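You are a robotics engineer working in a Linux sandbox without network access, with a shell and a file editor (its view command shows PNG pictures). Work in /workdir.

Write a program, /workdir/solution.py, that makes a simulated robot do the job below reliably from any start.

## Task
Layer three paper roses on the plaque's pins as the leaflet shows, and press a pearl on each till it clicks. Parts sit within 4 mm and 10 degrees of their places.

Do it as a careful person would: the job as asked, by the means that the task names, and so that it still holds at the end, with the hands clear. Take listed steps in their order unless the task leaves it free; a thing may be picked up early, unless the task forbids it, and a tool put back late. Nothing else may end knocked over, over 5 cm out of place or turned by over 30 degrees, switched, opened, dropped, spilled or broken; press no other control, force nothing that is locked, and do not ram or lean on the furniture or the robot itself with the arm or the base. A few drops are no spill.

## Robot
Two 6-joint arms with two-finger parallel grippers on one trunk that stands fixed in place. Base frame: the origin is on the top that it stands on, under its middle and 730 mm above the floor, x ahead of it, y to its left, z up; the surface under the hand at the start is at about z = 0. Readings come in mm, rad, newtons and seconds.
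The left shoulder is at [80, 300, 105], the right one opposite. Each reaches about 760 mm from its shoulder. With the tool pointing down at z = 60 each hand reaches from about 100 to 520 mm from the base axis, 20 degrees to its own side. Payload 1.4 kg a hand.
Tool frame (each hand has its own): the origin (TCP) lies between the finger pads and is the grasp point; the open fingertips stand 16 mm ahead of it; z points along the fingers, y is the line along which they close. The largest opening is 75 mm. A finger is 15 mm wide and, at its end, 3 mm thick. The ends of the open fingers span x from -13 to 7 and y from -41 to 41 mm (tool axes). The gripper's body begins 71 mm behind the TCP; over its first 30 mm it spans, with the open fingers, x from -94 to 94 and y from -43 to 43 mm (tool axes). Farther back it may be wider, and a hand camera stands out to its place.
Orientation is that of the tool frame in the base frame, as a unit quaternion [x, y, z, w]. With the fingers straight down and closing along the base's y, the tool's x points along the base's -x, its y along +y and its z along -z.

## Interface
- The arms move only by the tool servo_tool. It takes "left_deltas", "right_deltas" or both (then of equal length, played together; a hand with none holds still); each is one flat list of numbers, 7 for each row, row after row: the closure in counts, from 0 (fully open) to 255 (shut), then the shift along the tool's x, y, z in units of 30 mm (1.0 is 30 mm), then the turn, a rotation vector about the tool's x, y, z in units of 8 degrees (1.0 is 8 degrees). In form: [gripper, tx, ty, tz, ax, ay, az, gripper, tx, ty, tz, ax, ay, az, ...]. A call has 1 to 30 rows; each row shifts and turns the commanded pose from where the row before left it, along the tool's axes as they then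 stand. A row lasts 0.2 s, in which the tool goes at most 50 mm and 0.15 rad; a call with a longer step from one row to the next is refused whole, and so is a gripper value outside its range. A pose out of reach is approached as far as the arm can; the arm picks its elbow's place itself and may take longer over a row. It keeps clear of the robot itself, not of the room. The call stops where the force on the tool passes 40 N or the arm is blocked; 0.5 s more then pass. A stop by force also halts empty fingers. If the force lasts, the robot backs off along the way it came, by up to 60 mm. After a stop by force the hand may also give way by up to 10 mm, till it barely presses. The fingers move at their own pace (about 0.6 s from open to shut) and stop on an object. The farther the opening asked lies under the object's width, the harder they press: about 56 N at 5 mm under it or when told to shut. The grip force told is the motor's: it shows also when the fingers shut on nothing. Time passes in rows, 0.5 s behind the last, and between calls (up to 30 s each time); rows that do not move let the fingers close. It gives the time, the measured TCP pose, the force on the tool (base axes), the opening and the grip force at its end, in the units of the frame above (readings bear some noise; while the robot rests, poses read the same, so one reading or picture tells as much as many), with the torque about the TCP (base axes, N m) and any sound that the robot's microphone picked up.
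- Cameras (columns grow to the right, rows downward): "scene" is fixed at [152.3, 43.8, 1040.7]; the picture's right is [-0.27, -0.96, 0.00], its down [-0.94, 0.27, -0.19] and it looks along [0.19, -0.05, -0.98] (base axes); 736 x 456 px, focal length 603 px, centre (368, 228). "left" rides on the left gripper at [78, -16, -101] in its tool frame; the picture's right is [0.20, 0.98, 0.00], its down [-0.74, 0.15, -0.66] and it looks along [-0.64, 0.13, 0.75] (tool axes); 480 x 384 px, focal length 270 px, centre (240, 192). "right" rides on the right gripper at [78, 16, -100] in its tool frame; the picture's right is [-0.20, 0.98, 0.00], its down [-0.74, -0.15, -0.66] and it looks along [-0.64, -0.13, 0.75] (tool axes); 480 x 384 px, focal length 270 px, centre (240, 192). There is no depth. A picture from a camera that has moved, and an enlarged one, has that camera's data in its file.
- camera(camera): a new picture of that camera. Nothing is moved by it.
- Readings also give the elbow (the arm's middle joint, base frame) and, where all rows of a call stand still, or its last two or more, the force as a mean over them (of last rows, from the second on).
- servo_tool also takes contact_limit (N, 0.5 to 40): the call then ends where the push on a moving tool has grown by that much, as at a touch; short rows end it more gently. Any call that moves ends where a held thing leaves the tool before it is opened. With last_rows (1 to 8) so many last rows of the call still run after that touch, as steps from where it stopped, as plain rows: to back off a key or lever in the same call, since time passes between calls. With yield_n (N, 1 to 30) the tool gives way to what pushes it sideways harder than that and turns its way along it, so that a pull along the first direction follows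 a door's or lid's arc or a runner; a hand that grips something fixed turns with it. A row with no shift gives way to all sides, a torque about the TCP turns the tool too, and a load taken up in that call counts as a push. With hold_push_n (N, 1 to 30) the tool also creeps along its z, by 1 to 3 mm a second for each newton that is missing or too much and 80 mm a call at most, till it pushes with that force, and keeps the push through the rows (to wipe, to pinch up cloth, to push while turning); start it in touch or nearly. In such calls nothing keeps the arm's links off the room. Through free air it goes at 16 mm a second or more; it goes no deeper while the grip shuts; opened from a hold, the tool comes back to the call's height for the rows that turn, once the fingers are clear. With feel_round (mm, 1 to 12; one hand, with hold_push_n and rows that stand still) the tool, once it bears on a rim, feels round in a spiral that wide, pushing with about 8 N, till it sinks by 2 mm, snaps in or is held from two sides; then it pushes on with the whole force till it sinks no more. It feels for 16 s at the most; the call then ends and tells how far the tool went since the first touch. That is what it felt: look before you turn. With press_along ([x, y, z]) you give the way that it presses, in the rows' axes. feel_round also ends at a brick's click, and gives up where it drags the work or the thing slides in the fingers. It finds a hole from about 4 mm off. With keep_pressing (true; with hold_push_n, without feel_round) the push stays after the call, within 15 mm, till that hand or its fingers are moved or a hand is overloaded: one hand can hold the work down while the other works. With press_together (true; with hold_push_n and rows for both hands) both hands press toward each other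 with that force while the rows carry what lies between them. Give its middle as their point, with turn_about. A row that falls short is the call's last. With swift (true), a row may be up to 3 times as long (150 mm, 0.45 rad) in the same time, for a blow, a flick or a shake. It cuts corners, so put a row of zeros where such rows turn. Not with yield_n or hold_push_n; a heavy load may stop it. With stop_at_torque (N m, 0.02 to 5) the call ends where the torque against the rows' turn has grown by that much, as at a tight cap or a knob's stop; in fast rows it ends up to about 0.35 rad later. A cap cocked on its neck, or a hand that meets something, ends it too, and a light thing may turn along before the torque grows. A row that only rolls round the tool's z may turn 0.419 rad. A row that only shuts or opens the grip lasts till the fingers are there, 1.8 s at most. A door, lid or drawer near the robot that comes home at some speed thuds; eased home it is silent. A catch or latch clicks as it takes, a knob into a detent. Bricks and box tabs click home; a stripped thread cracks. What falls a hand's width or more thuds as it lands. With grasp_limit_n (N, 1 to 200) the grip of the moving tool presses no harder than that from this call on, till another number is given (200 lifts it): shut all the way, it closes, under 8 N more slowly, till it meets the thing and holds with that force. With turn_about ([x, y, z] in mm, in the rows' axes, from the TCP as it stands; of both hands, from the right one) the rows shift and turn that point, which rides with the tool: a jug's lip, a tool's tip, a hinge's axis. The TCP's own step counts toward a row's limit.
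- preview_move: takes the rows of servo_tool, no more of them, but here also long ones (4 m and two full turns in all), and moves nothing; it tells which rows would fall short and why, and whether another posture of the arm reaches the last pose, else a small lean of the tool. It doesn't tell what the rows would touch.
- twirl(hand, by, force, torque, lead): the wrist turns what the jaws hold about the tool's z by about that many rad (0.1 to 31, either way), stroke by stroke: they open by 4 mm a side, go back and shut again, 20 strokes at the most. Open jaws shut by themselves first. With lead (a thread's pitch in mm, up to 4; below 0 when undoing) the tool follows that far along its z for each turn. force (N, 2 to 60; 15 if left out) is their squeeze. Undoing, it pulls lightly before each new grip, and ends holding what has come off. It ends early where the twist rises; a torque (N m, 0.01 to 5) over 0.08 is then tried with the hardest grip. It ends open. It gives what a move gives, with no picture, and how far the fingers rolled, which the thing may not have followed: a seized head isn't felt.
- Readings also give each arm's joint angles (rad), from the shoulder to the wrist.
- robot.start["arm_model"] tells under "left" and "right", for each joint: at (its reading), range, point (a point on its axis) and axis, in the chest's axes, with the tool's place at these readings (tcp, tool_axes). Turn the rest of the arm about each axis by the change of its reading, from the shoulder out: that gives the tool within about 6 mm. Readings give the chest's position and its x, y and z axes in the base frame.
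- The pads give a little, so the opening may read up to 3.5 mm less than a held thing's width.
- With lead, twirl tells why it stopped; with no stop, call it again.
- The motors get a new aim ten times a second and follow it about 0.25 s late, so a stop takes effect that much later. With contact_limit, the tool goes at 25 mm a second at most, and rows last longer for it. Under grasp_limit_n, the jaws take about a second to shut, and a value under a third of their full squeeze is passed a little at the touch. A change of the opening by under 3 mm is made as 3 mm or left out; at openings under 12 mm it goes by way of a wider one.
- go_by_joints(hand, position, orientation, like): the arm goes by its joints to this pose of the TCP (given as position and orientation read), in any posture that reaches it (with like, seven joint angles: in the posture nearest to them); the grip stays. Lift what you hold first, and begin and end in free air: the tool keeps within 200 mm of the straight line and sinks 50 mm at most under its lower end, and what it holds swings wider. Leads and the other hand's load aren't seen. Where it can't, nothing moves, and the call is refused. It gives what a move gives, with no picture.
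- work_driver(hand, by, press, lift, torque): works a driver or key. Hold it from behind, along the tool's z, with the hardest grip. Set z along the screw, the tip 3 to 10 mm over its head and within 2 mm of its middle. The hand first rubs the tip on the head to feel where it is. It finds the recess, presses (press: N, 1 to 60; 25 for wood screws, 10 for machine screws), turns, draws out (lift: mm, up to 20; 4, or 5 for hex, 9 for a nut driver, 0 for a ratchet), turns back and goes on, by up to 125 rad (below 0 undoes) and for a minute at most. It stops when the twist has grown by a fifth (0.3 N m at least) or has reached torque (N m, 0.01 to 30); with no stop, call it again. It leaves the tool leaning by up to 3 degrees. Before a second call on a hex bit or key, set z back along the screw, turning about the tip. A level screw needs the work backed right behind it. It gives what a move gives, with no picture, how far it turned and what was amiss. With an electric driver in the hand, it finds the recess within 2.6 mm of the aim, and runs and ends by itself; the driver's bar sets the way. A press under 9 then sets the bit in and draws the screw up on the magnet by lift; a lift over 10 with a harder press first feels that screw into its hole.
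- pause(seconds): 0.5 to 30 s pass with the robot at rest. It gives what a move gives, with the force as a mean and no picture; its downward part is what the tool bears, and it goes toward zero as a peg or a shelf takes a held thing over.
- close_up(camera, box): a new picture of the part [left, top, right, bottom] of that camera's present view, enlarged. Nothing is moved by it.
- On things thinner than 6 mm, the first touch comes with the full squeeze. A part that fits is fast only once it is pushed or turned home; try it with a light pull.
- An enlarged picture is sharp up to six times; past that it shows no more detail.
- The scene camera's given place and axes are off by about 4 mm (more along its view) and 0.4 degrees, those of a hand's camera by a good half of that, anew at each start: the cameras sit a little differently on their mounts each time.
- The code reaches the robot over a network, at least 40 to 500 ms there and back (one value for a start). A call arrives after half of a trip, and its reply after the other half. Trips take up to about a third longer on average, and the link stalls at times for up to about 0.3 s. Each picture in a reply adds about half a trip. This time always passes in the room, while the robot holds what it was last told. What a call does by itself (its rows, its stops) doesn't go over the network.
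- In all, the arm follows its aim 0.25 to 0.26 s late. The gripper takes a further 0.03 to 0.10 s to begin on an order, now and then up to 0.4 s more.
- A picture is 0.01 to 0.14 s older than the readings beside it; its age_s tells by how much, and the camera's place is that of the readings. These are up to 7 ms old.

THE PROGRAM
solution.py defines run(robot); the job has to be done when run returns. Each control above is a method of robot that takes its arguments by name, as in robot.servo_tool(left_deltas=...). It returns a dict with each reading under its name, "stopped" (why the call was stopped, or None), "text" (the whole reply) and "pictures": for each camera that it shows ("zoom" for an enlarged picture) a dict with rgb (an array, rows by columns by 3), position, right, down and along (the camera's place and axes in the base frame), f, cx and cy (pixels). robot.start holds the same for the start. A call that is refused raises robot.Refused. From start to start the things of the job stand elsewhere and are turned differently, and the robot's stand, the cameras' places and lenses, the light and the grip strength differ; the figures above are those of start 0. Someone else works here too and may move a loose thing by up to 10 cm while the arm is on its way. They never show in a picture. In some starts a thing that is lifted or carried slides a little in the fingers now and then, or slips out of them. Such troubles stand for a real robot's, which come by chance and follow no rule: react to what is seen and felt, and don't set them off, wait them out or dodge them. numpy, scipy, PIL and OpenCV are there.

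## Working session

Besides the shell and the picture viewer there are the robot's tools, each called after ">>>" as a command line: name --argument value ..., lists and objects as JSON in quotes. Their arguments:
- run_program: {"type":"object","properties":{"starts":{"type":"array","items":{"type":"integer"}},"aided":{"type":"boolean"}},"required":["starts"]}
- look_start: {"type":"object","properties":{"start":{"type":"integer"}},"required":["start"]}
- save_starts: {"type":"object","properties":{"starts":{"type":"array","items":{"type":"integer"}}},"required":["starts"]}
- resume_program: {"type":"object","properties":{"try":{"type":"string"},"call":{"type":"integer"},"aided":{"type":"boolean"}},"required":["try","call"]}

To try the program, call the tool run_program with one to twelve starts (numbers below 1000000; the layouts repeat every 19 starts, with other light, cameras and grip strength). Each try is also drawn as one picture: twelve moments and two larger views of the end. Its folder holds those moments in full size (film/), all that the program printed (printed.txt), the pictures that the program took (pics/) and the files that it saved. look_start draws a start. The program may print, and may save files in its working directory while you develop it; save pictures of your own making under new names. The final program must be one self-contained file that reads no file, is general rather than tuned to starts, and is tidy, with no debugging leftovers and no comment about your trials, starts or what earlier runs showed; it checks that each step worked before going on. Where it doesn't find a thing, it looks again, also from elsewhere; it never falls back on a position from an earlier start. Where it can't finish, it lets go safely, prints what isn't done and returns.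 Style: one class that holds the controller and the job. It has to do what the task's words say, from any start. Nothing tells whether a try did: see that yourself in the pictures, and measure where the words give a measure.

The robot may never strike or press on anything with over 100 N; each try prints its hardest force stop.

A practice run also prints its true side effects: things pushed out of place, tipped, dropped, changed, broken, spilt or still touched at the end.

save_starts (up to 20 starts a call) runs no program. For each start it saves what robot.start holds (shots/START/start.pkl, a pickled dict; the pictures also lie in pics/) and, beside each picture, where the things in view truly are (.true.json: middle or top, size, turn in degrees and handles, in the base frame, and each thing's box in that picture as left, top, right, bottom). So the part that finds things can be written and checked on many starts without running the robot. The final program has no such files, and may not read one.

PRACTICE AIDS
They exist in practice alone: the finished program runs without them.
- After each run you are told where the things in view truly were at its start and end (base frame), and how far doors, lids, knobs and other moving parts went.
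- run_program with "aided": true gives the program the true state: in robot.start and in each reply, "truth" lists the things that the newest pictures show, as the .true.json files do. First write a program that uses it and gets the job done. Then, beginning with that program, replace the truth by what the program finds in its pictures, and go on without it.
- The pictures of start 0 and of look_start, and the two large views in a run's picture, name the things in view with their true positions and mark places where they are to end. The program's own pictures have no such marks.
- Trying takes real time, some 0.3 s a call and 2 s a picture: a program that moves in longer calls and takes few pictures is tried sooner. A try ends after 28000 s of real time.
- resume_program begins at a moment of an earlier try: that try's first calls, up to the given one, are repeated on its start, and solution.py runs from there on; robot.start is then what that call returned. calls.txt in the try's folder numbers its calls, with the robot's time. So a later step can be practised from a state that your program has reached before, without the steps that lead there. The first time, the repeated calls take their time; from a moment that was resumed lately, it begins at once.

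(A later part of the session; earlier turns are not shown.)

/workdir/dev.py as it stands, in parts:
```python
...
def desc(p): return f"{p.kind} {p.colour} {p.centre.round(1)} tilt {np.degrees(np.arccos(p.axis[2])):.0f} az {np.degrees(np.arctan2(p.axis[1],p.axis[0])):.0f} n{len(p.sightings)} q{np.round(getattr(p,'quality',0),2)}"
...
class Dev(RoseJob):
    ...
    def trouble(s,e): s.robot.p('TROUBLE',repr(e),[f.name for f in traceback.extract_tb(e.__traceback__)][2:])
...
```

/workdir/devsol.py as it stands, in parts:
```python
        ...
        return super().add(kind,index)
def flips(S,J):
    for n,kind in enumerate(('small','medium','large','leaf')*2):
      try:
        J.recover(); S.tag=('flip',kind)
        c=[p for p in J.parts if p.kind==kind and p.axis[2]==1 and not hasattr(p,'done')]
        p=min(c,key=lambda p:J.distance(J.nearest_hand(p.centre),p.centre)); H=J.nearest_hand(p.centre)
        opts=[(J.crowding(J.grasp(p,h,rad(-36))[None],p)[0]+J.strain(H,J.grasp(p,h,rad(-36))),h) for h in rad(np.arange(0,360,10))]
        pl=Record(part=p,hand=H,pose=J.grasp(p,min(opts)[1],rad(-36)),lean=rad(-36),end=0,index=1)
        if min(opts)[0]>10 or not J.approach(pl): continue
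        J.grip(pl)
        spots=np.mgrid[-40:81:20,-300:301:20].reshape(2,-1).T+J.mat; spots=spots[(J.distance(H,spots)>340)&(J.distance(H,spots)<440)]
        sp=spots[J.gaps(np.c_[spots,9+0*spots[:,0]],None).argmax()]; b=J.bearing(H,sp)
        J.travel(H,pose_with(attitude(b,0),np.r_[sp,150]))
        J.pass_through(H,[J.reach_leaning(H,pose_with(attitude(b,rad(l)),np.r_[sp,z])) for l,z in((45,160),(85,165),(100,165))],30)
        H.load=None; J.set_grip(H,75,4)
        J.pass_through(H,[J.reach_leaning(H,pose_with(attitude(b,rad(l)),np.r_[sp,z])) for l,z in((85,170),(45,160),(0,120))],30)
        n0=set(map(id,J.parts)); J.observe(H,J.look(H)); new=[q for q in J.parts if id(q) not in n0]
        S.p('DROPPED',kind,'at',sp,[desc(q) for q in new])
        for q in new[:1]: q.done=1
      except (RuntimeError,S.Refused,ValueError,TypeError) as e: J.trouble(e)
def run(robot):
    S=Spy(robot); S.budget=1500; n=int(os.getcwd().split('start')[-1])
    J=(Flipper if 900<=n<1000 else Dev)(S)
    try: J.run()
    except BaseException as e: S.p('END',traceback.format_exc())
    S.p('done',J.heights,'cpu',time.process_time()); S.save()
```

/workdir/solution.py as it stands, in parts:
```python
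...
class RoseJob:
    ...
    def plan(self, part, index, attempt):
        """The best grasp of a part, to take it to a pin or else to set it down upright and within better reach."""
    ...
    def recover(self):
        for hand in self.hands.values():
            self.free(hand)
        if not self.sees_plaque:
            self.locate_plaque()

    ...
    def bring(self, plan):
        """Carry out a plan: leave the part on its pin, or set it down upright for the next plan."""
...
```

```bash
cd /workdir; python - <<'E'
s=open('devsol.py').read()
s=s.replace("def flips(S,J):",'''class Domer(Dev):
    def add(J,kind,index):
        if kind!='pearl': J.heights[index]+=1; return
        if index==0:
            for n in range(12):
              try:
                J.recover(); c=[p for p in J.parts if p.kind=='pearl' and p.axis[2]>-.5]
                if not c: break
                p=min(c,key=lambda p:p.axis[2]); ax=p.axis; p.axis=-ax
                try: pl=J.plan(p,1,0)
                finally: p.axis=ax
                J.bring(pl)
              except (RuntimeError,J.robot.Refused) as e: J.trouble(e)
            J.robot.p('DOMED',[desc(p) for p in J.parts if p.kind=='pearl'])
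        return super().add(kind,index)
def flips(S,J):''')
s=s.replace("J=(Flipper if 900<=n<1000 else Dev)(S)","J=(Flipper if 900<=n<950 else Domer if 950<=n<1000 else Dev)(S)")
open('devsol.py','w').write(s)
E
cp devsol.py solution.py
```

```text
(no output)
```

>>> run_program --starts '[6,903,901,910,950,953,957,13]'

```text
start 6: the program ran to its end; ended at 1766 s after 992 calls; force stops 0; side effects: none; picture: runs/026_start6/film.png
truly, at the start (base frame, mm): green leaf layer middle [180.0, -213.0, 16.0], turned 51.0 degrees; green leaf layer middle [408.0, -89.0, 16.0], turned -46.0 degrees; large pink petal layer middle [338.0, -258.0, 16.0], turned -139.0 degrees; large yellow petal layer middle [266.0, 470.0, 16.0], turned 14.0 degrees; large teal petal layer middle [414.0, 120.0, 16.0], turned 113.0 degrees; medium pink petal layer middle [256.0, 315.0, 16.0], turned 133.0 degrees; medium yellow petal layer middle [420.0, -177.0, 16.0], turned 67.0 degrees; medium teal petal layer middle [354.0, 380.0, 16.0], turned -128.0 degrees; small pink petal layer middle [423.0, 184.0, 16.0], turned -111.0 degrees; small yellow petal layer middle [330.0, 227.0, 16.0], turned 4.0 degrees; small teal petal layer middle [289.0, -131.0, 16.0], turned 167.0 degrees; pearl cap middle [414.0, -5.0, 16.0], turned 140.0 degrees; pearl cap middle [331.0, -61.0, 16.0], turned 139.0 degrees; pearl cap middle [426.0, 277.0, 16.0], turned 73.0 degrees; wooden heart middle [399.0, -360.0, 9.0], turned -75.0 degrees; teal t-shirt middle [238.0, -400.0, 33.0], its own corners (two of the hem, then the upper outer ends) [[159.0, -347.0, 2.0], [334.0, -327.0, 5.0], [305.0, -395.0, 1.0], [216.0, -403.0, 1.0]], the middle of its top edge [302.0, -417.0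, 2.0], 18% lying open
truly, at the end (base frame, mm): green leaf layer middle [242.0, 173.0, 30.0], turned 15.0 degrees; green leaf layer middle [241.0, 29.0, 30.0], turned 122.0 degrees; green leaf layer middle [253.0, 101.0, 30.0], turned -13.0 degrees; large pink petal layer middle [241.0, 173.0, 36.0], turned -94.0 degrees; large yellow petal layer middle [254.0, 101.0, 36.0], turned -73.0 degrees; large teal petal layer middle [241.0, 29.0, 36.0], turned 124.0 degrees; medium pink petal layer middle [241.0, 173.0, 41.0], turned 64.0 degrees; medium yellow petal layer middle [253.0, 101.0, 41.0], turned 111.0 degrees; medium teal petal layer middle [242.0, 29.0, 41.0], turned 154.0 degrees; small pink petal layer middle [241.0, 173.0, 47.0], turned -71.0 degrees; small yellow petal layer middle [253.0, 101.0, 47.0], turned -24.0 degrees; small teal petal layer middle [242.0, 29.0, 47.0], turned -174.0 degrees; pearl cap middle [242.0, 29.0, 55.0], turned -111.0 degrees; pearl cap middle [254.0, 101.0, 55.0], turned -63.0 degrees; pearl cap middle [242.0, 173.0, 55.0], turned -24.0 degrees; teal t-shirt middle [238.0, -400.0, 33.0], its own corners (two of the hem, then the upper outer ends) [[159.0, -347.0, 2.0], [334.0, -327.0, 5.0], [305.0, -395.0, 1.0], [216.0, -403.0, 1.0]], the middle of its top edge [302.0, -417.0, 2.0], 18% lying open
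The pink rose is done.
The yellow rose is done.
The teal rose is done.

start 903: the program ran to its end; ended at 1267 s after 866 calls; force stops 0; side effects: none; picture: runs/026_start903/film.png
truly, at the start (base frame, mm): green leaf layer middle [414.0, 242.0, 16.0], turned 48.0 degrees; green leaf layer middle [373.0, -440.0, 16.0], turned 33.0 degrees; green leaf layer middle [393.0, -268.0, 16.0], turned -58.0 degrees; large pink petal layer middle [470.0, -374.0, 16.0], turned 141.0 degrees; large yellow petal layer middle [185.0, 193.0, 7.0], turned 39.0 degrees; large teal petal layer middle [530.0, 80.0, 16.0], turned -177.0 degrees; medium pink petal layer middle [447.0, 74.0, 16.0], turned -13.0 degrees; medium yellow petal layer middle [232.0, -257.0, 16.0], turned -56.0 degrees; medium teal petal layer middle [531.0, 144.0, 16.0], turned -21.0 degrees; small pink petal layer middle [427.0, -103.0, 16.0], turned -68.0 degrees; small yellow petal layer middle [477.0, -58.0, 16.0], turned 162.0 degrees; small teal petal layer middle [505.0, -217.0, 16.0], turned 64.0 degrees; pearl cap middle [559.0, -283.0, 9.0], turned -28.0 degrees; pearl cap middle [530.0, -179.0, 16.0], turned 137.0 degrees; pearl cap middle [488.0, 129.0, 16.0], turned 1.0 degrees; brown project board middle [380.0, -100.0, 5.0], turned -90.0 degrees
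truly, at the end (base frame, mm): green leaf layer middle [355.0, -103.0, 30.0], turned 6.0 degrees; green leaf layer middle [343.0, -31.0, 30.0], turned 96.0 degrees; green leaf layer middle [344.0, -176.0, 30.0], turned -35.0 degrees; large pink petal layer middle [343.0, -32.0, 36.0], turned -137.0 degrees; large yellow petal layer middle [356.0, -103.0, 36.0], turned 32.0 degrees; large teal petal layer middle [344.0, -175.0, 36.0], turned 169.0 degrees; medium pink petal layer middle [344.0, -32.0, 41.0], turned 25.0 degrees; medium yellow petal layer middle [355.0, -103.0, 41.0], turned -72.0 degrees; medium teal petal layer middle [343.0, -175.0, 41.0], turned -87.0 degrees; small pink petal layer middle [344.0, -32.0, 47.0], turned -15.0 degrees; small yellow petal layer middle [355.0, -103.0, 47.0], turned 43.0 degrees; small teal petal layer middle [343.0, -175.0, 47.0], turned 44.0 degrees; pearl cap middle [559.0, -283.0, 9.0], turned -28.0 degrees; pearl cap middle [528.0, -181.0, 16.0], turned -139.0 degrees; pearl cap middle [488.0, 126.0, 16.0], turned -83.0 degrees; wall plaque middle [332.0, -103.0, 31.0], turned -90.0 degrees

start 901: the program ran to its end; ended at 1679 s after 927 calls; force stops 0; side effects: none; picture: runs/026_start901/film.png
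truly, at the start (base frame, mm): green leaf layer middle [282.0, -221.0, 16.0], turned 89.0 degrees; green leaf layer middle [455.0, -90.0, 16.0], turned 164.0 degrees; large pink petal layer middle [495.0, -229.0, 16.0], turned 82.0 degrees; large yellow petal layer middle [257.0, 281.0, 16.0], turned 124.0 degrees; large teal petal layer middle [420.0, 329.0, 16.0], turned 7.0 degrees; medium pink petal layer middle [525.0, 320.0, 16.0], turned -61.0 degrees; medium yellow petal layer middle [347.0, -258.0, 16.0], turned -169.0 degrees; medium teal petal layer middle [326.0, 490.0, 9.0], turned -104.0 degrees; small pink petal layer middle [526.0, -116.0, 16.0], turned -141.0 degrees; small yellow petal layer middle [420.0, 168.0, 16.0], turned 80.0 degrees; small teal petal layer middle [470.0, 106.0, 16.0], turned 103.0 degrees; pearl cap middle [459.0, 225.0, 16.0], turned -40.0 degrees; pearl cap middle [526.0, 247.0, 16.0], turned -29.0 degrees; pearl cap middle [431.0, 25.0, 16.0], turned 92.0 degrees; teal t-shirt middle [338.0, -400.0, 33.0], its own corners (two of the hem, then the upper outer ends) [[259.0, -347.0, 2.0], [434.0, -327.0, 5.0], [405.0, -395.0, 1.0], [316.0, -403.0, 1.0]], the middle of its top edge [402.0, -417.0, 2.0], 18% lying open; wooden heart middle [499.0, -360.0, 9.0], turned -75.0 degrees
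truly, at the end (base frame, mm): green leaf layer middle [342.0, 173.0, 30.0], turned -105.0 degrees; green leaf layer middle [342.0, 28.0, 30.0], turned 144.0 degrees; green leaf layer middle [354.0, 100.0, 30.0], turned -172.0 degrees; large pink petal layer middle [343.0, 172.0, 36.0], turned 162.0 degrees; large yellow petal layer middle [353.0, 100.0, 36.0], turned 30.0 degrees; large teal petal layer middle [342.0, 29.0, 36.0], turned -14.0 degrees; medium pink petal layer middle [342.0, 172.0, 41.0], turned -136.0 degrees; medium yellow petal layer middle [354.0, 100.0, 41.0], turned 126.0 degrees; medium teal petal layer middle [342.0, 28.0, 41.0], turned 119.0 degrees; small pink petal layer middle [342.0, 173.0, 47.0], turned -79.0 degrees; small yellow petal layer middle [354.0, 100.0, 47.0], turned 66.0 degrees; small teal petal layer middle [342.0, 28.0, 47.0], turned 11.0 degrees; pearl cap middle [458.0, 223.0, 16.0], turned -123.0 degrees; pearl cap middle [428.0, 25.0, 16.0], turned 175.0 degrees; wall plaque middle [330.0, 100.0, 31.0], turned -90.0 degrees; brown project board middle [380.0, 100.0, 5.0], turned -90.0 degrees

start 910: the program ran to its end; ended at 1453 s after 1016 calls; force stops 0; side effects: none; picture: runs/026_start910/film.png
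truly, at the start (base frame, mm): green leaf layer middle [297.0, 240.0, 16.0], turned 175.0 degrees; green leaf layer middle [346.0, -318.0, 16.0], turned -167.0 degrees; green leaf layer middle [455.0, -240.0, 16.0], turned 164.0 degrees; large pink petal layer middle [462.0, -352.0, 16.0], turned 9.0 degrees; large yellow petal layer middle [373.0, 293.0, 16.0], turned -164.0 degrees; large teal petal layer middle [461.0, 122.0, 16.0], turned 131.0 degrees; medium pink petal layer middle [528.0, -14.0, 16.0], turned -94.0 degrees; medium yellow petal layer middle [210.0, -131.0, 11.0], turned -29.0 degrees; medium teal petal layer middle [202.0, 88.0, 7.0], turned 32.0 degrees; small pink petal layer middle [455.0, -88.0, 16.0], turned 164.0 degrees; small yellow petal layer middle [537.0, 61.0, 16.0], turned -167.0 degrees; small teal petal layer middle [360.0, -235.0, 16.0], turned -136.0 degrees; pearl cap middle [451.0, -45.0, 16.0], turned -40.0 degrees; pearl cap middle [553.0, -194.0, 7.0], turned 13.0 degrees; pearl cap middle [523.0, -68.0, 16.0], turned -65.0 degrees; wooden heart middle [499.0, -510.0, 9.0], turned -75.0 degrees
truly, at the end (base frame, mm): green leaf layer middle [341.0, 23.0, 30.0], turned 101.0 degrees; green leaf layer middle [341.0, -122.0, 30.0], turned 1.0 degrees; green leaf layer middle [352.0, -50.0, 30.0], turned -166.0 degrees; large pink petal layer middle [341.0, 22.0, 36.0], turned 67.0 degrees; large yellow petal layer middle [353.0, -50.0, 36.0], turned -108.0 degrees; large teal petal layer middle [341.0, -122.0, 36.0], turned 89.0 degrees; medium pink petal layer middle [341.0, 22.0, 41.0], turned -2.0 degrees; medium yellow petal layer middle [352.0, -50.0, 41.0], turned 18.0 degrees; medium teal petal layer middle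 [340.0, -122.0, 41.0], turned 78.0 degrees; small pink petal layer middle [341.0, 22.0, 47.0], turned -164.0 degrees; small yellow petal layer middle [353.0, -50.0, 47.0], turned -171.0 degrees; small teal petal layer middle [340.0, -122.0, 47.0], turned -113.0 degrees; pearl cap middle [449.0, -48.0, 16.0], turned -124.0 degrees; pearl cap middle [553.0, -194.0, 7.0], turned 13.0 degrees; pearl cap middle [521.0, -69.0, 16.0], turned -149.0 degrees; wall plaque middle [329.0, -50.0, 31.0], turned -90.0 degrees

start 950: the program ran to its end; ended at 1104 s after 658 calls; force stops 0; side effects: none; picture: runs/026_start950/film.png
truly, at the start (base frame, mm): green leaf layer middle [537.0, 308.0, 16.0], turned 82.0 degrees; green leaf layer middle [245.0, -120.0, 16.0], turned -76.0 degrees; green leaf layer middle [509.0, -179.0, 16.0], turned 47.0 degrees; large pink petal layer middle [297.0, -294.0, 16.0], turned -161.0 degrees; large yellow petal layer middle [202.0, 199.0, 8.0], turned -14.0 degrees; large teal petal layer middle [348.0, 222.0, 16.0], turned -129.0 degrees; medium pink petal layer middle [532.0, 214.0, 16.0], turned -20.0 degrees; medium yellow petal layer middle [213.0, 92.0, 12.0], turned -54.0 degrees; medium teal petal layer middle [358.0, 305.0, 16.0], turned 12.0 degrees; small pink petal layer middle [497.0, -79.0, 16.0], turned -170.0 degrees; small yellow petal layer middle [443.0, 249.0, 16.0], turned 72.0 degrees; small teal petal layer middle [393.0, -162.0, 16.0], turned 145.0 degrees; pearl cap middle [449.0, 158.0, 16.0], turned -16.0 degrees; pearl cap middle [347.0, -123.0, 16.0], turned 122.0 degrees; pearl cap middle [423.0, 104.0, 16.0], turned 19.0 degrees; teal t-shirt middle [338.0, -450.0, 33.0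], its own corners (two of the hem, then the upper outer ends) [[259.0, -397.0, 2.0], [434.0, -377.0, 5.0], [405.0, -445.0, 1.0], [316.0, -453.0, 1.0]], the middle of its top edge [402.0, -467.0, 2.0], 18% lying open
truly, at the end (base frame, mm): green leaf layer middle [537.0, 308.0, 16.0], turned 82.0 degrees; green leaf layer middle [245.0, -120.0, 16.0], turned -76.0 degrees; green leaf layer middle [509.0, -179.0, 16.0], turned 47.0 degrees; large pink petal layer middle [297.0, -294.0, 16.0], turned -161.0 degrees; large yellow petal layer middle [201.0, 199.0, 8.0], turned -13.0 degrees; large teal petal layer middle [348.0, 222.0, 16.0], turned -129.0 degrees; medium pink petal layer middle [532.0, 214.0, 16.0], turned -20.0 degrees; medium yellow petal layer middle [212.0, 94.0, 11.0], turned -46.0 degrees; medium teal petal layer middle [358.0, 305.0, 16.0], turned 12.0 degrees; small pink petal layer middle [497.0, -79.0, 16.0], turned -170.0 degrees; small yellow petal layer middle [443.0, 249.0, 16.0], turned 72.0 degrees; small teal petal layer middle [393.0, -162.0, 16.0], turned 145.0 degrees; pearl cap middle [354.0, 50.0, 55.0], turned 19.0 degrees; pearl cap middle [342.0, -22.0, 55.0], turned -166.0 degrees; pearl cap middle [342.0, 122.0, 55.0], turned 72.0 degrees; teal t-shirt middle [338.0, -450.0, 33.0], its own corners (two of the hem, then the upper outer ends) [[259.0, -397.0, 2.0], [434.0, -377.0, 5.0], [405.0, -445.0, 1.0], [316.0, -453.0, 1.0]], the middle of its top edge [402.0, -467.0, 2.0], 18% lying open
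The pink rose is done.
The yellow rose is done.
The teal rose is done.

start 953: the program ran to its end; ended at 633 s after 415 calls; force stops 0; side effects: none; picture: runs/026_start953/film.png
truly, at the start (base frame, mm): green leaf layer middle [385.0, 417.0, 16.0], turned 58.0 degrees; green leaf layer middle [249.0, -139.0, 16.0], turned -9.0 degrees; green leaf layer middle [477.0, -101.0, 16.0], turned 174.0 degrees; large pink petal layer middle [472.0, -265.0, 16.0], turned 85.0 degrees; large yellow petal layer middle [495.0, 352.0, 16.0], turned 36.0 degrees; large teal petal layer middle [449.0, 265.0, 16.0], turned -18.0 degrees; medium pink petal layer middle [520.0, 234.0, 16.0], turned 19.0 degrees; medium yellow petal layer middle [233.0, 69.0, 16.0], turned 75.0 degrees; medium teal petal layer middle [254.0, 372.0, 16.0], turned 176.0 degrees; small pink petal layer middle [420.0, 162.0, 16.0], turned 7.0 degrees; small yellow petal layer middle [511.0, 97.0, 16.0], turned 67.0 degrees; pearl cap middle [351.0, 267.0, 16.0], turned -114.0 degrees; pearl cap middle [433.0, 108.0, 16.0], turned 151.0 degrees; pearl cap middle [534.0, 40.0, 16.0], turned -106.0 degrees; teal t-shirt middle [338.0, -450.0, 33.0], its own corners (two of the hem, then the upper outer ends) [[259.0, -397.0, 2.0], [434.0, -377.0, 5.0], [405.0, -445.0, 1.0], [316.0, -453.0, 1.0]], the middle of its top edge [402.0, -467.0, 2.0], 18% lying open; wooden heart middle [499.0, -410.0, 9.0], turned -75.0 degrees
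truly, at the end (base frame, mm): green leaf layer middle [385.0, 417.0, 16.0], turned 58.0 degrees; green leaf layer middle [249.0, -139.0, 16.0], turned -9.0 degrees; green leaf layer middle [477.0, -101.0, 16.0], turned 174.0 degrees; large pink petal layer middle [472.0, -265.0, 16.0], turned 85.0 degrees; large yellow petal layer middle [495.0, 352.0, 16.0], turned 36.0 degrees; large teal petal layer middle [449.0, 265.0, 16.0], turned -18.0 degrees; medium pink petal layer middle [520.0, 234.0, 16.0], turned 19.0 degrees; medium yellow petal layer middle [233.0, 69.0, 16.0], turned 75.0 degrees; medium teal petal layer middle [254.0, 372.0, 16.0], turned 175.0 degrees; small pink petal layer middle [420.0, 162.0, 16.0], turned 7.0 degrees; small yellow petal layer middle [511.0, 97.0, 16.0], turned 67.0 degrees; small teal petal layer middle [355.0, -173.0, 16.0], turned 30.0 degrees; pearl cap middle [342.0, 122.0, 55.0], turned 104.0 degrees; pearl cap middle [354.0, 50.0, 55.0], turned 122.0 degrees; pearl cap middle [342.0, -22.0, 55.0], turned -141.0 degrees; teal t-shirt middle [338.0, -450.0, 33.0], its own corners (two of the hem, then the upper outer ends) [[259.0, -397.0, 2.0], [434.0, -377.0, 5.0], [405.0, -445.0, 1.0], [316.0, -453.0, 1.0]], the middle of its top edge [402.0, -467.0, 2.0], 18% lying open
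truly, parts that move: window handle turns from 0 (shut) to 90 (open) degrees: 0 at the start, 0 to 0 on the way, 0 at the end
The pink rose is done.
The yellow rose is done.
The teal rose is done.

start 957: the program ran to its end; ended at 987 s after 566 calls; force stops 0; side effects: none; picture: runs/026_start957/film.png
truly, at the start (base frame, mm): green leaf layer middle [485.0, 291.0, 16.0], turned -38.0 degrees; green leaf layer middle [271.0, -306.0, 16.0], turned 16.0 degrees; green leaf layer middle [438.0, -210.0, 16.0], turned 88.0 degrees; large pink petal layer middle [284.0, -402.0, 16.0], turned -146.0 degrees; large yellow petal layer middle [286.0, 171.0, 16.0], turned -109.0 degrees; large teal petal layer middle [481.0, 3.0, 16.0], turned -58.0 degrees; medium pink petal layer middle [494.0, 77.0, 16.0], turned 126.0 degrees; medium yellow petal layer middle [212.0, 55.0, 11.0], turned 92.0 degrees; medium teal petal layer middle [364.0, 215.0, 16.0], turned -54.0 degrees; small pink petal layer middle [517.0, -199.0, 16.0], turned -136.0 degrees; small yellow petal layer middle [502.0, -279.0, 16.0], turned 77.0 degrees; small teal petal layer middle [383.0, -280.0, 16.0], turned 98.0 degrees; pearl cap middle [522.0, 133.0, 16.0], turned -101.0 degrees; pearl cap middle [517.0, -114.0, 16.0], turned 62.0 degrees; pearl cap middle [526.0, 170.0, 16.0], turned 127.0 degrees; wooden heart middle [499.0, -510.0, 9.0], turned -75.0 degrees
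truly, at the end (base frame, mm): green leaf layer middle [485.0, 291.0, 16.0], turned -38.0 degrees; green leaf layer middle [271.0, -306.0, 16.0], turned 16.0 degrees; green leaf layer middle [447.0, -204.0, 16.0], turned 92.0 degrees; large pink petal layer middle [284.0, -402.0, 16.0], turned -146.0 degrees; large yellow petal layer middle [286.0, 171.0, 16.0], turned -109.0 degrees; large teal petal layer middle [481.0, 3.0, 16.0], turned -58.0 degrees; medium pink petal layer middle [494.0, 77.0, 16.0], turned 126.0 degrees; medium yellow petal layer middle [212.0, 58.0, 11.0], turned 100.0 degrees; medium teal petal layer middle [364.0, 215.0, 16.0], turned -54.0 degrees; small pink petal layer middle [517.0, -199.0, 16.0], turned -136.0 degrees; small yellow petal layer middle [502.0, -279.0, 16.0], turned 77.0 degrees; small teal petal layer middle [383.0, -280.0, 16.0], turned 98.0 degrees; pearl cap middle [342.0, -122.0, 55.0], turned 126.0 degrees; pearl cap middle [354.0, -50.0, 55.0], turned -138.0 degrees; pearl cap middle [342.0, 22.0, 55.0], turned 92.0 degrees; teal t-shirt middle [338.0, -550.0, 33.0], its own corners (two of the hem, then the upper outer ends) [[259.0, -497.0, 2.0], [434.0, -477.0, 5.0], [405.0, -545.0, 1.0], [316.0, -553.0, 1.0]], the middle of its top edge [402.0, -567.0, 2.0], 18% lying open
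The pink rose is done.
The yellow rose is done.
The teal rose is done.

start 13: the program ran to its end; ended at 1368 s after 962 calls; force stops 0; side effects: none; picture: runs/026_start13/film.png
truly, at the start (base frame, mm): green leaf layer middle [465.0, 201.0, 16.0], turned -3.0 degrees; green leaf layer middle [309.0, -355.0, 16.0], turned -117.0 degrees; green leaf layer middle [471.0, -307.0, 16.0], turned -29.0 degrees; large pink petal layer middle [140.0, -208.0, 7.0], turned -169.0 degrees; large yellow petal layer middle [185.0, 162.0, 7.0], turned -160.0 degrees; large teal petal layer middle [480.0, 88.0, 16.0], turned 65.0 degrees; medium pink petal layer middle [387.0, 118.0, 16.0], turned -129.0 degrees; medium yellow petal layer middle [513.0, -407.0, 16.0], turned 30.0 degrees; medium teal petal layer middle [340.0, 274.0, 16.0], turned 140.0 degrees; small pink petal layer middle [508.0, -144.0, 16.0], turned -156.0 degrees; small yellow petal layer middle [459.0, -164.0, 16.0], turned 3.0 degrees; small teal petal layer middle [342.0, -258.0, 16.0], turned 1.0 degrees; pearl cap middle [427.0, -48.0, 16.0], turned -176.0 degrees; pearl cap middle [465.0, -212.0, 16.0], turned -101.0 degrees; pearl cap middle [549.0, -314.0, 7.0], turned -135.0 degrees; brown project board middle [380.0, -100.0, 5.0], turned -90.0 degrees
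truly, at the end (base frame, mm): green leaf layer middle [342.0, -172.0, 30.0], turned -74.0 degrees; green leaf layer middle [341.0, -29.0, 30.0], turned -61.0 degrees; green leaf layer middle [353.0, -100.0, 30.0], turned 6.0 degrees; large pink petal layer middle [342.0, -28.0, 36.0], turned -164.0 degrees; large yellow petal layer middle [354.0, -100.0, 36.0], turned -164.0 degrees; large teal petal layer middle [341.0, -172.0, 36.0], turned 57.0 degrees; medium pink petal layer middle [341.0, -28.0, 41.0], turned -148.0 degrees; medium yellow petal layer middle [354.0, -100.0, 41.0], turned 106.0 degrees; medium teal petal layer middle [341.0, -173.0, 41.0], turned 69.0 degrees; small pink petal layer middle [342.0, -28.0, 47.0], turned -32.0 degrees; small yellow petal layer middle [353.0, -101.0, 47.0], turned 18.0 degrees; small teal petal layer middle [341.0, -172.0, 47.0], turned 17.0 degrees; pearl cap middle [354.0, -100.0, 55.0], turned -176.0 degrees; pearl cap middle [342.0, -28.0, 55.0], turned -3.0 degrees; pearl cap middle [342.0, -172.0, 55.0], turned 42.0 degrees; teal t-shirt middle [338.0, -600.0, 33.0], its own corners (two of the hem, then the upper outer ends) [[259.0, -547.0, 2.0], [434.0, -527.0, 5.0], [405.0, -595.0, 1.0], [316.0, -603.0, 1.0]], the middle of its top edge [402.0, -617.0, 2.0], 18% lying open
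The pink rose is done.
The yellow rose is done.
The teal rose is done.
```

```bash
cd /workdir; for s in 6 13 903 901 910; do echo "== $s"; grep -h 'TROUBLE\|!!\|DROPPED\|END\|tilt 180.*|\|seated False\|seated True.*) [01]' runs/026_start$s/out.txt | grep -v "heard: snap" | cut -c1-200; done
```

```text
== 6
[176   318]   seated True (0.0, np.float64(2.6970198596645023)) 0.92
[219   392]   seated True (-0.25, np.float64(2.8091592181896976)) 0.94
[238   427] TROUBLE RuntimeError('it has slid in the fingers') ['thread']
[253   455]   seated False (-0.25, np.float64(2.8091592181896976)) 0.0
[297   522]   seated True (-0.75, np.float64(2.56600965048321)) 0.92
[780  1357]    !! servo_tool None ["right hand out of reach, approached as far as the arm can: row 3 (row 3: the arm would meet the robot's body; short by 6.0 mm and 0.017 rad)"]
[780  1357] TROUBLE RuntimeError("the arm can't get there") ['put_down', 'put_down', 'go', 'pass_through', 'follow', 'play_aims']
[897  1584]    !! servo_tool stopped in row 1 (right hand): the held thing left the tool; the commanded pose is now the measured one ['stopped in row 1 (right hand): the held thing left the tool; the 
[897  1584] TROUBLE RuntimeError('stopped in row 1 (right hand): the held thing left the tool; the commanded pose is now the measured one') ['grip', 'grip', 'set_grip', 'set_grip', 'play_aims']
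== 13
[115   173]   seated True (-1.25, np.float64(3.0515231892304104)) 0.94
[159   223]   seated True (-1.0, np.float64(3.033566163477038)) 0.94
[236   339]   seated True (0.5, np.float64(2.98810174905392)) 0.92
[240   357]    !! servo_tool None ["left hand out of reach, approached as far as the arm can: row 11 (row 11: the arm would meet the robot's body; short by 6.0 mm and 0.017 rad)"]
[240   357] TROUBLE RuntimeError("the arm can't get there") ['approach', 'travel', 'go', 'pass_through', 'follow', 'play_aims']
== 903
[ 93   158]    !! servo_tool None ['heard: thud']
[ 97   166] DROPPED small at [ 470. -150.] ['small pink [ 458.8 -152.9   16. ] tilt 180 az -180 n1 q[0.99 0.99 0.   0.  ]']
[111   200]    !! servo_tool None ['heard: thud']
[115   209] DROPPED medium at [ 410. -370.] ['medium yellow [ 395.9 -367.1   16. ] tilt 180 az 0 n1 q[0.99 0.99 0.   0.  ]']
[118   221]    !! servo_tool None ["left hand out of reach, approached as far as the arm can: row 30 (row 30: the arm would meet the robot's body; short by 4.0 mm and 0.052 rad)"]
[118   221] TROUBLE RuntimeError("the arm can't get there") ['travel', 'go', 'pass_through', 'follow', 'play_aims']
[136   261] TROUBLE RuntimeError('the fingers have missed it') ['grip']
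[156   308] DROPPED small at [ 470. -230.] ['small teal [ 452.2 -232.4   16. ] tilt 180 az 0 n1 q[0.99 0.98 0.   0.  ]']
[174   354]    !! servo_tool None ['heard: thud']
[178   362] DROPPED medium at [370. 110.] ['medium pink [353.8 118.9  16. ] tilt 180 az -180 n1 q[0.75 0.96 0.   0.  ]']
[179   369]    !! servo_tool None ["left hand out of reach, approached as far as the arm can: row 27 (row 27: the arm would meet the robot's body; short by 3.0 mm and 0.07 rad)"]
[179   369] TROUBLE RuntimeError("the arm can't get there") ['travel', 'go', 'pass_through', 'follow', 'play_aims']
[197   410] TROUBLE RuntimeError('the fingers have missed it') ['grip']
[244   461]   seated True (-0.25, np.float64(2.7921172563108403)) 0.92
[287   512]   seated True (-0.25, np.float64(3.441471901633794)) 0.92
[343   574]   seated True (0.25, np.float64(3.012598229017)) 0.93
[484   735] plan medium pink [353.8 118.9  16. ] tilt 180 az -180 n1 q[0.75 0.96 0.   0.  ] | right head 170 (bear 56 r 517) lean -32 end 60 crowd 0.0 12.2s
[539   826] plan medium yellow [ 395.9 -367.1   16. ] tilt 180 az 0 n1 q[0.99 0.99 0.   0.  ] | right head -80 (bear -10 r 340) lean -32 end 60 crowd 0.0 6.3s
[681  1023] plan small pink [ 458.8 -152.9   16. ] tilt 180 az -180 n1 q[0.99 0.99 0.   0.  ] | right head -60 (bear 21 r 426) lean -28 end 60 crowd 0.0 9.5s
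[808  1184] plan small teal [ 452.2 -232.4   16. ] tilt 180 az 0 n1 q[0.99 0.98 0.   0.  ] | right head 90 (bear 11 r 398) lean -32 end 60 crowd 0.0 8.1s
[866  1267] END Traceback (most recent call last):
== 901
[ 88   180] TROUBLE TypeError("unsupported operand type(s) for -: 'NoneType' and 'float'") ['leg', 'chain']
[111   239]    !! servo_tool None ['heard: thud']
[115   248] DROPPED large at [470. 410.] ['large yellow [449. 406.  16.] tilt 180 az -180 n1 q[0.94 0.97 0.   0.  ]']
[125   279] TROUBLE TypeError("unsupported operand type(s) for -: 'NoneType' and 'float'") ['leg', 'chain']
[148   335] TROUBLE TypeError("unsupported operand type(s) for -: 'NoneType' and 'float'") ['leg', 'chain']
[180   415] DROPPED large at [450. 310.] ['large teal [431.5 309.2  16. ] tilt 180 az 180 n1 q[1.   0.94 0.   0.  ]']
[193   457]    !! servo_tool None ['heard: thud']
[197   466] DROPPED leaf at [ 410. -190.] ['leaf green [ 388.9 -195.6   16. ] tilt 180 az -0 n1 q[1.   0.96 0.01 0.  ]']
[252   548]   seated True (0.0, np.float64(2.8161205052706193)) 0.92
[293   616]   seated True (-0.25, np.float64(2.602191891254699)) 0.93
[293   616] plan leaf green [ 388.9 -195.6   16. ] tilt 180 az -0 n1 q[1.   0.96 0.01 0.  ] | right head 80 (bear 16 r 331) lean -32 end 60 crowd 0.0 8.7s
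[380   761]   seated True (-1.25, np.float64(2.7314728711642293)) 0.92
[447   887] plan large yellow [449. 406.  16.] tilt 180 az -180 n1 q[0.94 0.97 0.   0.  ] | left head -60 (bear 14 r 389) lean -32 end 60 crowd 0.0 5.0s
[504   990] plan large teal [431.5 309.2  16. ] tilt 180 az 180 n1 q[1.   0.94 0.   0.  ] | left head -70 (bear -0 r 359) lean -32 end 60 crowd 0.0 5.7s
[927  1678] END Traceback (most recent call last):
== 910
[ 99   179]    !! servo_tool None ['heard: thud']
[103   188] DROPPED medium at [450. 230.] ['medium teal [430.3 233.9  16. ] tilt 180 az -180 n1 q[0.99 0.98 0.   0.  ]']
[111   208] TROUBLE TypeError("unsupported operand type(s) for -: 'NoneType' and 'float'") ['leg', 'chain']
[128   238] TROUBLE TypeError("unsupported operand type(s) for -: 'NoneType' and 'float'") ['leg', 'chain']
[159   305]    !! servo_tool None ['heard: thud']
[162   314] DROPPED medium at [ 450. -130.] []
[177   353]    !! servo_tool None ['heard: thud']
[181   361] DROPPED large at [390. 190.] ['large yellow [370.5 198.7  16. ] tilt 180 az 180 n1 q[0.99 0.96 0.   0.  ]']
[195   400]    !! servo_tool None ['heard: thud']
[198   408] DROPPED leaf at [ 450. -130.] []
[264   479]   seated True (-0.5, np.float64(2.740642604837091)) 0.92
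[336   556]   seated True (-1.25, np.float64(2.7093908006784937)) 0.94
[397   646]   seated True (1.25, np.float64(2.440541068652026)) 0.94
[440   691] plan large yellow [370.5 198.7  16. ] tilt 180 az 180 n1 q[0.99 0.96 0.   0.  ] | left head -80 (bear -17 r 333) lean -32 end 60 crowd 0.0 9.3s
[632   920] plan medium pink [ 431.5 -137.8   16. ] tilt 180 az 0 n1 q[0.95 0.98 0.01 0.  ] | right head 60 (bear 23 r 414) lean -8 end 60 crowd 0.4 8.6s
[655   975] plan medium pink [254.8 151.   16. ] tilt 180 az -180 n1 q[0.71 0.96 0.   0.  ] | left head -10 (bear -36 r 249) lean -32 end 60 crowd 0.0 6.4s
[780  1138] plan medium teal [430.3 233.9  16. ] tilt 180 az -180 n1 q[0.99 0.98 0.   0.  ] | left head -80 (bear -10 r 383) lean -32 end 60 crowd 0.0 9.9s
[1016  1453] END Traceback (most recent call last):
```

```bash
cd /workdir; for s in 950 953 957; do echo "== $s"; grep -h 'TROUBLE\|!!\|DOMED\|END\|plan\|found pearl\|unnamed' runs/026_start$s/out.txt | grep -v "heard: snap" | sed 's/ q\[[^]]*\]//g; s/pearl white//; s/crowd 0.0//' | cut -c1-170; done
```

```text
== 950
[ 40    62]    found  [434.6 104.4  15.9] tilt 90 az -160 n1 
[ 42    62]    found  [461.1 157.8  16. ] tilt 90 az 163 n1 
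[ 69   108]    found  [ 355.8 -120.9   15.9] tilt 90 az -57 n1 
[ 75   116] plan  [ 355.8 -120.9   15.9] tilt 90 az 123 n1 | left head -60 (bear -55 r 510) lean 24 end -40  0.6s
[ 96   159]    found  [282.5 250.   16. ] tilt 90 az 69 n1 
[ 96   159] plan  [282.5 250.   16. ] tilt 90 az -111 n1 | left head 70 (bear -13 r 221) lean 36 end -40 crowd 0.3 1.9s
[112   195]    found  [389.8 381.   20. ] tilt 180 az -0 n1 
[112   195] plan  [461.1 157.8  16. ] tilt 90 az -17 n1 | left head -100 (bear -20 r 418) lean -8 end -8  2.2s
[132   233]    found  [294.7 212.2  16. ] tilt 90 az -150 n1 
[132   233] plan  [294.7 212.2  16. ] tilt 90 az 30 n1 | left head 20 (bear -21 r 243) lean -28 end 40 crowd 3.2 0.5s
[146   264] plan  [434.6 104.4  15.9] tilt 90 az 20 n1 | left head -70 (bear -28 r 415) lean 0 end 0  1.7s
[164   299]    found  [295.1 215.7  16. ] tilt 90 az -151 n1 
[165   299]    found  [299.3 197.1  15.9] tilt 90 az 120 n1 
[165   299] plan  [299.3 197.1  15.9] tilt 90 az -60 n1 | left head -70 (bear -24 r 253) lean 0 end 0  1.5s
[180   329]    found  [291.7 285.1  15.9] tilt 90 az 174 n1 
[180   329] plan  [291.7 285.1  15.9] tilt 90 az -6 n1 | left head -10 (bear -3 r 225) lean -32 end 40 crowd 1.2 0.6s
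[196   360] plan  [295.1 215.7  16. ] tilt 90 az 29 n1 | left head -60 (bear -20 r 242) lean 0 end 0  1.8s
[212   389]    found  [295.  212.3  16. ] tilt 90 az -150 n1 
[212   389] plan  [295.  212.3  16. ] tilt 90 az 30 n1 | left head 20 (bear -21 r 243) lean -28 end 40 crowd 4.4 0.5s
[231   426] DOMED [' [389.8 381.   20. ] tilt 180 az -0 n1']
[231   426] plan  [389.8 381.   20. ] tilt 180 az -0 n1 | left head 10 (bear 14 r 333) lean 40 end -40  1.0s
[248   460]    found  [300.3 203.7  15.9] tilt 90 az 133 n1 
[249   460]    found  [290.2 311.   15.9] tilt 90 az -137 n1 
[250   460]    found  [337.3 360.1  20. ] tilt 180 az 0 n1 
[250   460] plan  [290.2 311.   15.9] tilt 90 az -137 n1 | left head 40 (bear 3 r 223) lean 32 end -40 crowd 1.2 0.7s
[254   472] plan  [300.3 203.7  15.9] tilt 90 az 133 n1 | left head -50 (bear -22 r 251) lean 40 end -40  0.8s
[270   503]    found  [290.1 310.6  15.9] tilt 90 az -136 n1 
[270   503] plan  [290.1 310.6  15.9] tilt 90 az -136 n1 | left head 40 (bear 3 r 223) lean 32 end -40 crowd 1.2 0.7s
[274   514]    found  [266.1 361.7  16. ] tilt 0 az -180 n1 
[275   514] plan  [266.1 361.7  16. ] tilt 0 az -180 n1 | left head 30 (bear 18 r 208) lean 0 end None  0.4s
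[279   520]    found  [290.3 311.   15.9] tilt 90 az -137 n1 
[338   581] plan  [290.3 311.   15.9] tilt 90 az -137 n1 | left head 40 (bear 3 r 223) lean 32 end -40 crowd 1.2 0.9s
[343   588]    unnamed ['pearl'] yellow [300. 318.  16.]
[343   588] plan  [337.3 360.1  20. ] tilt 180 az 0 n1 | left head 10 (bear 13 r 277) lean 40 end -40  1.2s
[361   620]    found  [264.  310.2  15.9] tilt 90 az -136 n1 
[362   620]    found  [293.4 307.5  15.9] tilt 90 az -138 n1 
[362   620] plan  [264.  310.2  15.9] tilt 90 az -136 n1 | left head -140 (bear 4 r 197) lean -32 end 40 crowd 0.3 0.6s
[364   632]    !! servo_tool None ["left hand out of reach, approached as far as the arm can: row 9 (row 9: the arm would meet the robot's body; short by 13.0 mm and 0.03
[364   632] TROUBLE RuntimeError("the arm can't get there") ['approach', 'travel', 'go', 'pass_through', 'follow', 'play_aims']
[366   634] plan  [293.4 307.5  15.9] tilt 90 az -138 n1 | left head -40 (bear 2 r 226) lean 0 end 0  1.0s
[382   664]    found  [287.7 207.7  16. ] tilt 90 az -150 n1 
[382   664] plan  [287.7 207.7  16. ] tilt 90 az -150 n1 | left head 30 (bear -22 r 238) lean 40 end -40  1.6s
[399   702] plan  [264.  310.2  15.9] tilt 90 az -136 n1 | left head 50 (bear 4 r 197) lean 32 end -40 crowd 1.2 0.8s
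[417   737]    found  [266.1 311.8  16. ] tilt 0 az 0 n1 
[417   737] plan  [266.1 311.8  16. ] tilt 0 az 0 n1 | left head -30 (bear 4 r 199) lean 4 end None  0.4s
[580  1004]    found  [265.5 385.6  16. ] tilt 0 az 0 n1 
[580  1004] plan  [265.5 385.6  16. ] tilt 0 az 0 n1 | left head 20 (bear 24 r 216) lean 8 end None  0.3s
== 953
[ 41    63]    found  [339.7 265.8  16. ] tilt 90 az 68 n1 
[ 42    63]    found  [421.  109.3  15.9] tilt 90 az -30 n1 
[ 43    63]    unnamed ['pearl'] yellow [507. 288.  16.]
[ 45    63]    unnamed ['small', 'pearl'] yellow [508. 299.  16.]
[ 61    92]    unnamed ['pearl'] yellow [508. 328.  16.]
[ 62    92]    unnamed ['pearl'] yellow [509. 273.  16.]
[ 64    92]    found  [524.   38.1  16. ] tilt 90 az 75 n1 
[ 74   113]    unnamed ['pearl'] white [ 550. -142.    7.]
[ 83   124]    unnamed ['pearl'] white [ 552. -140.    7.]
[ 87   128]    unnamed ['pearl'] white [ 551. -142.    7.]
[ 87   128] plan  [524.   38.1  16. ] tilt 90 az -105 n1 | left head -20 (bear -30 r 531) lean 28 end 28  1.2s
[101   160]    !! servo_tool stopped in row 6 (left hand): the held thing left the tool; the commanded pose is now the measured one ['stopped in row 6 (left hand): the he
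[101   160] TROUBLE RuntimeError('stopped in row 6 (left hand): the held thing left the tool; the commanded pose is now the measured one') ['put_down', 'put_down', 'trave
[105   165] plan  [421.  109.3  15.9] tilt 90 az 150 n1 | left head -30 (bear -28 r 407) lean 24 end -40  0.5s
[125   200]    found  [262.7 224.6  16. ] tilt 90 az 66 n1 
[125   200] plan  [262.7 224.6  16. ] tilt 90 az -114 n1 | left head 60 (bear -21 r 214) lean 40 end -40  1.3s
[144   238]    found  [271.1 235.3  20. ] tilt 180 az 0 n1 
[144   238] plan  [339.7 265.8  16. ] tilt 90 az -112 n1 | left head 50 (bear -7 r 279) lean 36 end -40 crowd 0.3 0.7s
[162   274]    found  [346.4 236.1  20. ] tilt 180 az 180 n1 
[162   274] DOMED [' [346.4 236.1  20. ] tilt 180 az 180 n1', 'pearl white [271.1 235.3  20. ] tilt 180 az 0 n1']
[162   274] plan  [271.1 235.3  20. ] tilt 180 az 0 n1 | left head 20 (bear -17 r 219) lean 40 end -40  1.0s
[166   286] plan  [346.4 236.1  20. ] tilt 180 az 180 n1 | left head -10 (bear -13 r 291) lean 40 end -40  0.7s
[185   319]    found  [224.7 201.3  15.9] tilt 90 az 89 n1 
[186   319]    found  [257.2 226.1  15.9] tilt 90 az 41 n1 
[186   319] plan  [224.7 201.3  15.9] tilt 90 az 89 n1 | left head -80 (bear -32 r 190) lean 40 end -40 crowd 0.8 0.7s
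[208   362]    found  [243.6 286.5  16. ] tilt 0 az 180 n1 
[208   362] plan  [243.6 286.5  16. ] tilt 0 az 180 n1 | left head -20 (bear -5 r 181) lean 0 end None  0.4s
[262   423] plan  [257.2 226.1  15.9] tilt 90 az 41 n1 | left head 40 (bear -21 r 208) lean -40 end 40  0.5s
[278   453]    found  [342.2 235.5  16. ] tilt 0 az -0 n1 
[278   453] plan  [342.2 235.5  16. ] tilt 0 az -0 n1 | left head -10 (bear -13 r 287) lean 0 end None  0.4s
[339   521]    found  [536.9  -8.7  11.2] tilt 52 az -137 n1 
[339   521] plan  [536.9  -8.7  11.2] tilt 52 az -137 n1 | right head 40 (bear 31 r 566) lean 32 end -15 crowd 1.9 0.5s
[360   563]    found  [ 320.9 -115.3   16. ] tilt 0 az -0 n1 
[360   563] plan  [ 320.9 -115.3   16. ] tilt 0 az -0 n1 | right head 30 (bear 34 r 327) lean 0 end None  0.4s
== 957
[ 36    69]    found  [531.5 131.3  16. ] tilt 90 az 76 n1 
[ 37    69]    found  [534.6 171.8  15.9] tilt 90 az -53 n1 
[ 59   105]    found  [ 527.9 -112.6   16. ] tilt 90 az -114 n1 
[ 68   123]    unnamed ['pearl'] white [ 573. -335.    7.]
[ 82   146]    unnamed ['pearl'] white [ 573. -337.    7.]
[ 85   151]    unnamed ['pearl'] white [ 572. -336.    7.]
[ 88   155]    unnamed ['pearl'] white [ 573. -335.    7.]
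[ 90   159] plan  [ 527.9 -112.6   16. ] tilt 90 az 66 n1 | right head -20 (bear 22 r 499) lean 24 end 24  1.0s
[107   194]    found  [ 343.6 -209.1   15.9] tilt 90 az -112 n1 
[107   194] plan  [ 343.6 -209.1   15.9] tilt 90 az 68 n1 | right head -20 (bear 18 r 293) lean 0 end 0  1.6s
[122   223]    found  [ 342.6 -209.8   15.9] tilt 90 az -112 n1 
[122   223] plan  [ 342.6 -209.8   15.9] tilt 90 az 68 n1 | right head -20 (bear 18 r 292) lean 0 end 0  1.6s
[138   251]    found  [ 341.9 -209.9   16. ] tilt 90 az -113 n1 
[138   251] plan  [ 341.9 -209.9   16. ] tilt 90 az 67 n1 | right head -20 (bear 18 r 291) lean 0 end 0  1.6s
[153   278]    found  [ 342.4 -209.6   16. ] tilt 90 az -113 n1 
[153   278] plan  [ 342.4 -209.6   16. ] tilt 90 az 67 n1 | right head -20 (bear 18 r 291) lean 0 end 0  1.5s
[169   306]    found  [ 343.  -209.2   15.9] tilt 90 az -112 n1 
[169   306] plan  [ 343.  -209.2   15.9] tilt 90 az 68 n1 | right head -20 (bear 18 r 292) lean 0 end 0  1.5s
[184   332]    found  [ 341.9 -209.1   16. ] tilt 90 az -113 n1 
[184   332] plan  [ 341.9 -209.1   16. ] tilt 90 az 67 n1 | right head -20 (bear 18 r 291) lean 0 end 0  1.5s
[201   361]    found  [ 341.4 -209.4   16. ] tilt 90 az -112 n1 
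[201   361] plan  [ 341.4 -209.4   16. ] tilt 90 az 68 n1 | right head -20 (bear 18 r 290) lean 0 end 0  1.6s
[216   388]    found  [ 341.6 -209.4   15.9] tilt 90 az -111 n1 
[216   388] plan  [ 341.6 -209.4   15.9] tilt 90 az 69 n1 | right head -20 (bear 18 r 291) lean 0 end 0  1.5s
[233   417]    found  [ 343.2 -209.6   16. ] tilt 90 az -112 n1 
[233   417] plan  [ 343.2 -209.6   16. ] tilt 90 az 68 n1 | right head -20 (bear 18 r 292) lean 0 end 0  1.5s
[248   444]    found  [ 342.4 -209.1   15.9] tilt 90 az -112 n1 
[248   444] plan  [ 342.4 -209.1   15.9] tilt 90 az 68 n1 | right head -20 (bear 18 r 292) lean 0 end 0  1.5s
[263   472]    found  [ 340.9 -209.2   16. ] tilt 90 az -113 n1 
[263   472] plan  [ 340.9 -209.2   16. ] tilt 90 az 67 n1 | right head -20 (bear 18 r 290) lean 0 end 0  1.6s
[279   500]    found  [ 340.3 -209.4   16. ] tilt 90 az -113 n1 
[279   500] DOMED [' [ 340.3 -209.4   16. ] tilt 90 az -113 n1', 'pearl white [534.6 171.8  15.9] tilt 90 az -53 n1', 'pearl white [531.5 131.3  16. ] tilt 90 az 76 n1']
[279   500] plan  [534.6 171.8  15.9] tilt 90 az -53 n1 | left head 40 (bear -15 r 493) lean 24 end 24  0.9s
[300   546]    found  [262.6 109.4  15.9] tilt 90 az -175 n1 
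[300   546] plan  [262.6 109.4  15.9] tilt 90 az -175 n1 | left head -0 (bear -43 r 278) lean 40 end -40  1.6s
[318   586]    found  [391.4 135.1  16. ] tilt 0 az -180 n1 
[318   586] plan  [391.4 135.1  16. ] tilt 0 az -180 n1 | left head -30 (bear -26 r 371) lean 4 end None  0.4s
[369   658] plan  [ 340.3 -209.4   16. ] tilt 90 az -113 n1 | right head 70 (bear 18 r 290) lean 32 end -40  1.0s
[391   709]    found  [ 408.2 -218.7   15.9] tilt 90 az -177 n1 
[391   709] plan  [ 408.2 -218.7   15.9] tilt 90 az -177 n1 | right head -0 (bear 13 r 353) lean 40 end -40  1.2s
[410   751]    found  [ 416.7 -214.2   16. ] tilt 0 az -180 n1 
[410   751] plan  [ 416.7 -214.2   16. ] tilt 0 az -180 n1 | right head 10 (bear 13 r 362) lean 0 end None  0.3s
[470   832] plan  [531.5 131.3  16. ] tilt 90 az 76 n1 | left head 90 (bear -19 r 501) lean -40 end 40 crowd 0.7 2.1s
[477   850]    unnamed ['pearl'] white [573.  80.   7.]
[491   878]    found  [261.8 109.8  16. ] tilt 0 az -0 n1 
[491   878] plan  [261.8 109.8  16. ] tilt 0 az -0 n1 | right head 60 (bear 64 r 453) lean 8 end None  0.4s
```

```bash
cd /workdir; awk -F'[][ ]+' '{n=$2+0} (n>=132 && n<=147) || (n>=180&&n<=197)||(n>=382 && n<=400) || (n>=470&&n<=580)' runs/026_start950/out.txt | sed 's/pearl white//; s/crowd 0.0//' | cut -c1-200; python lm.py 026_start950 3 480 146 196 399 
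```

```text
[132   233]    found  [294.7 212.2  16. ] tilt 90 az -150 n1 q[0.8  0.86 0.   0.91] 
[132   233]   put at [289.23 208.88  17.08]
[132   233] plan  [294.7 212.2  16. ] tilt 90 az 30 n1 q[0.8  0.86 0.   0.91] | left head 20 (bear -21 r 243) lean -28 end 40 crowd 3.2 0.5s
[136   244]   inspect True  [294.7 212.1  16. ] tilt 90 az -152 n1 q[0.99 0.7  0.   0.89]
[138   250]   grip opening 11.9 tipz 14.55 moved [-0.01 -0.24  0.27]
[138   250]   put_down
[146   264]   put at [287.86 210.98  20.49]
[146   264] plan  [434.6 104.4  15.9] tilt 90 az 20 n1 q[0.99 0.97 0.   0.91] | left head -70 (bear -28 r 415) lean 0 end 0  1.7s
[180   329]    found  [291.7 285.1  15.9] tilt 90 az 174 n1 q[0.99 0.94 0.   0.9 ] 
[180   329]   put at [289.69 284.32  16.91]
[180   329] plan  [291.7 285.1  15.9] tilt 90 az -6 n1 q[0.99 0.94 0.   0.9 ] | left head -10 (bear -3 r 225) lean -32 end 40 crowd 1.2 0.6s
[184   338]   inspect True  [292.1 285.2  15.9] tilt 90 az 176 n1 q[0.95 0.43 0.   0.88]
[188   347]   grip opening 11.8 tipz 15.46 moved [-0.   -0.23  0.09]
[188   347]   put_down
[196   360]   put at [339.74 361.88  19.98]
[196   360] plan  [295.1 215.7  16. ] tilt 90 az 29 n1 q[0.84 0.88 0.   0.9 ] | left head -60 (bear -20 r 242) lean 0 end 0  1.8s
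[382   664]    found  [287.7 207.7  16. ] tilt 90 az -150 n1 q[0.73 0.87 0.   0.9 ] 
[382   664]   put at [288.79 210.85  16.  ]
[382   664] plan  [287.7 207.7  16. ] tilt 90 az -150 n1 q[0.73 0.87 0.   0.9 ] | left head 30 (bear -22 r 238) lean 40 end -40  1.6s
[386   677]   inspect True  [287.7 207.2  16. ] tilt 90 az -152 n1 q[1.   0.47 0.   0.86]
[391   687]   grip opening 12.6 tipz 15.43 moved [ 0.08 -0.3   0.11]
[391   687]   put_down
[399   702]   put at [264.66 386.3   18.27]
[399   702] plan  [264.  310.2  15.9] tilt 90 az -136 n1 q[0.99 0.86 0.   0.88] | left head 50 (bear 4 r 197) lean 32 end -40 crowd 1.2 0.8s
[517   883]   seated False 0.32 
[568   981]   seated False 0.32 
[580  1004]    found  [265.5 385.6  16. ] tilt 0 az 0 n1 q[0.99 0.7  0.   0.86] 
[580  1004] plan  [265.5 385.6  16. ] tilt 0 az 0 n1 q[0.99 0.7  0.   0.86] | left head 20 (bear 24 r 216) lean 8 end None  0.3s
```

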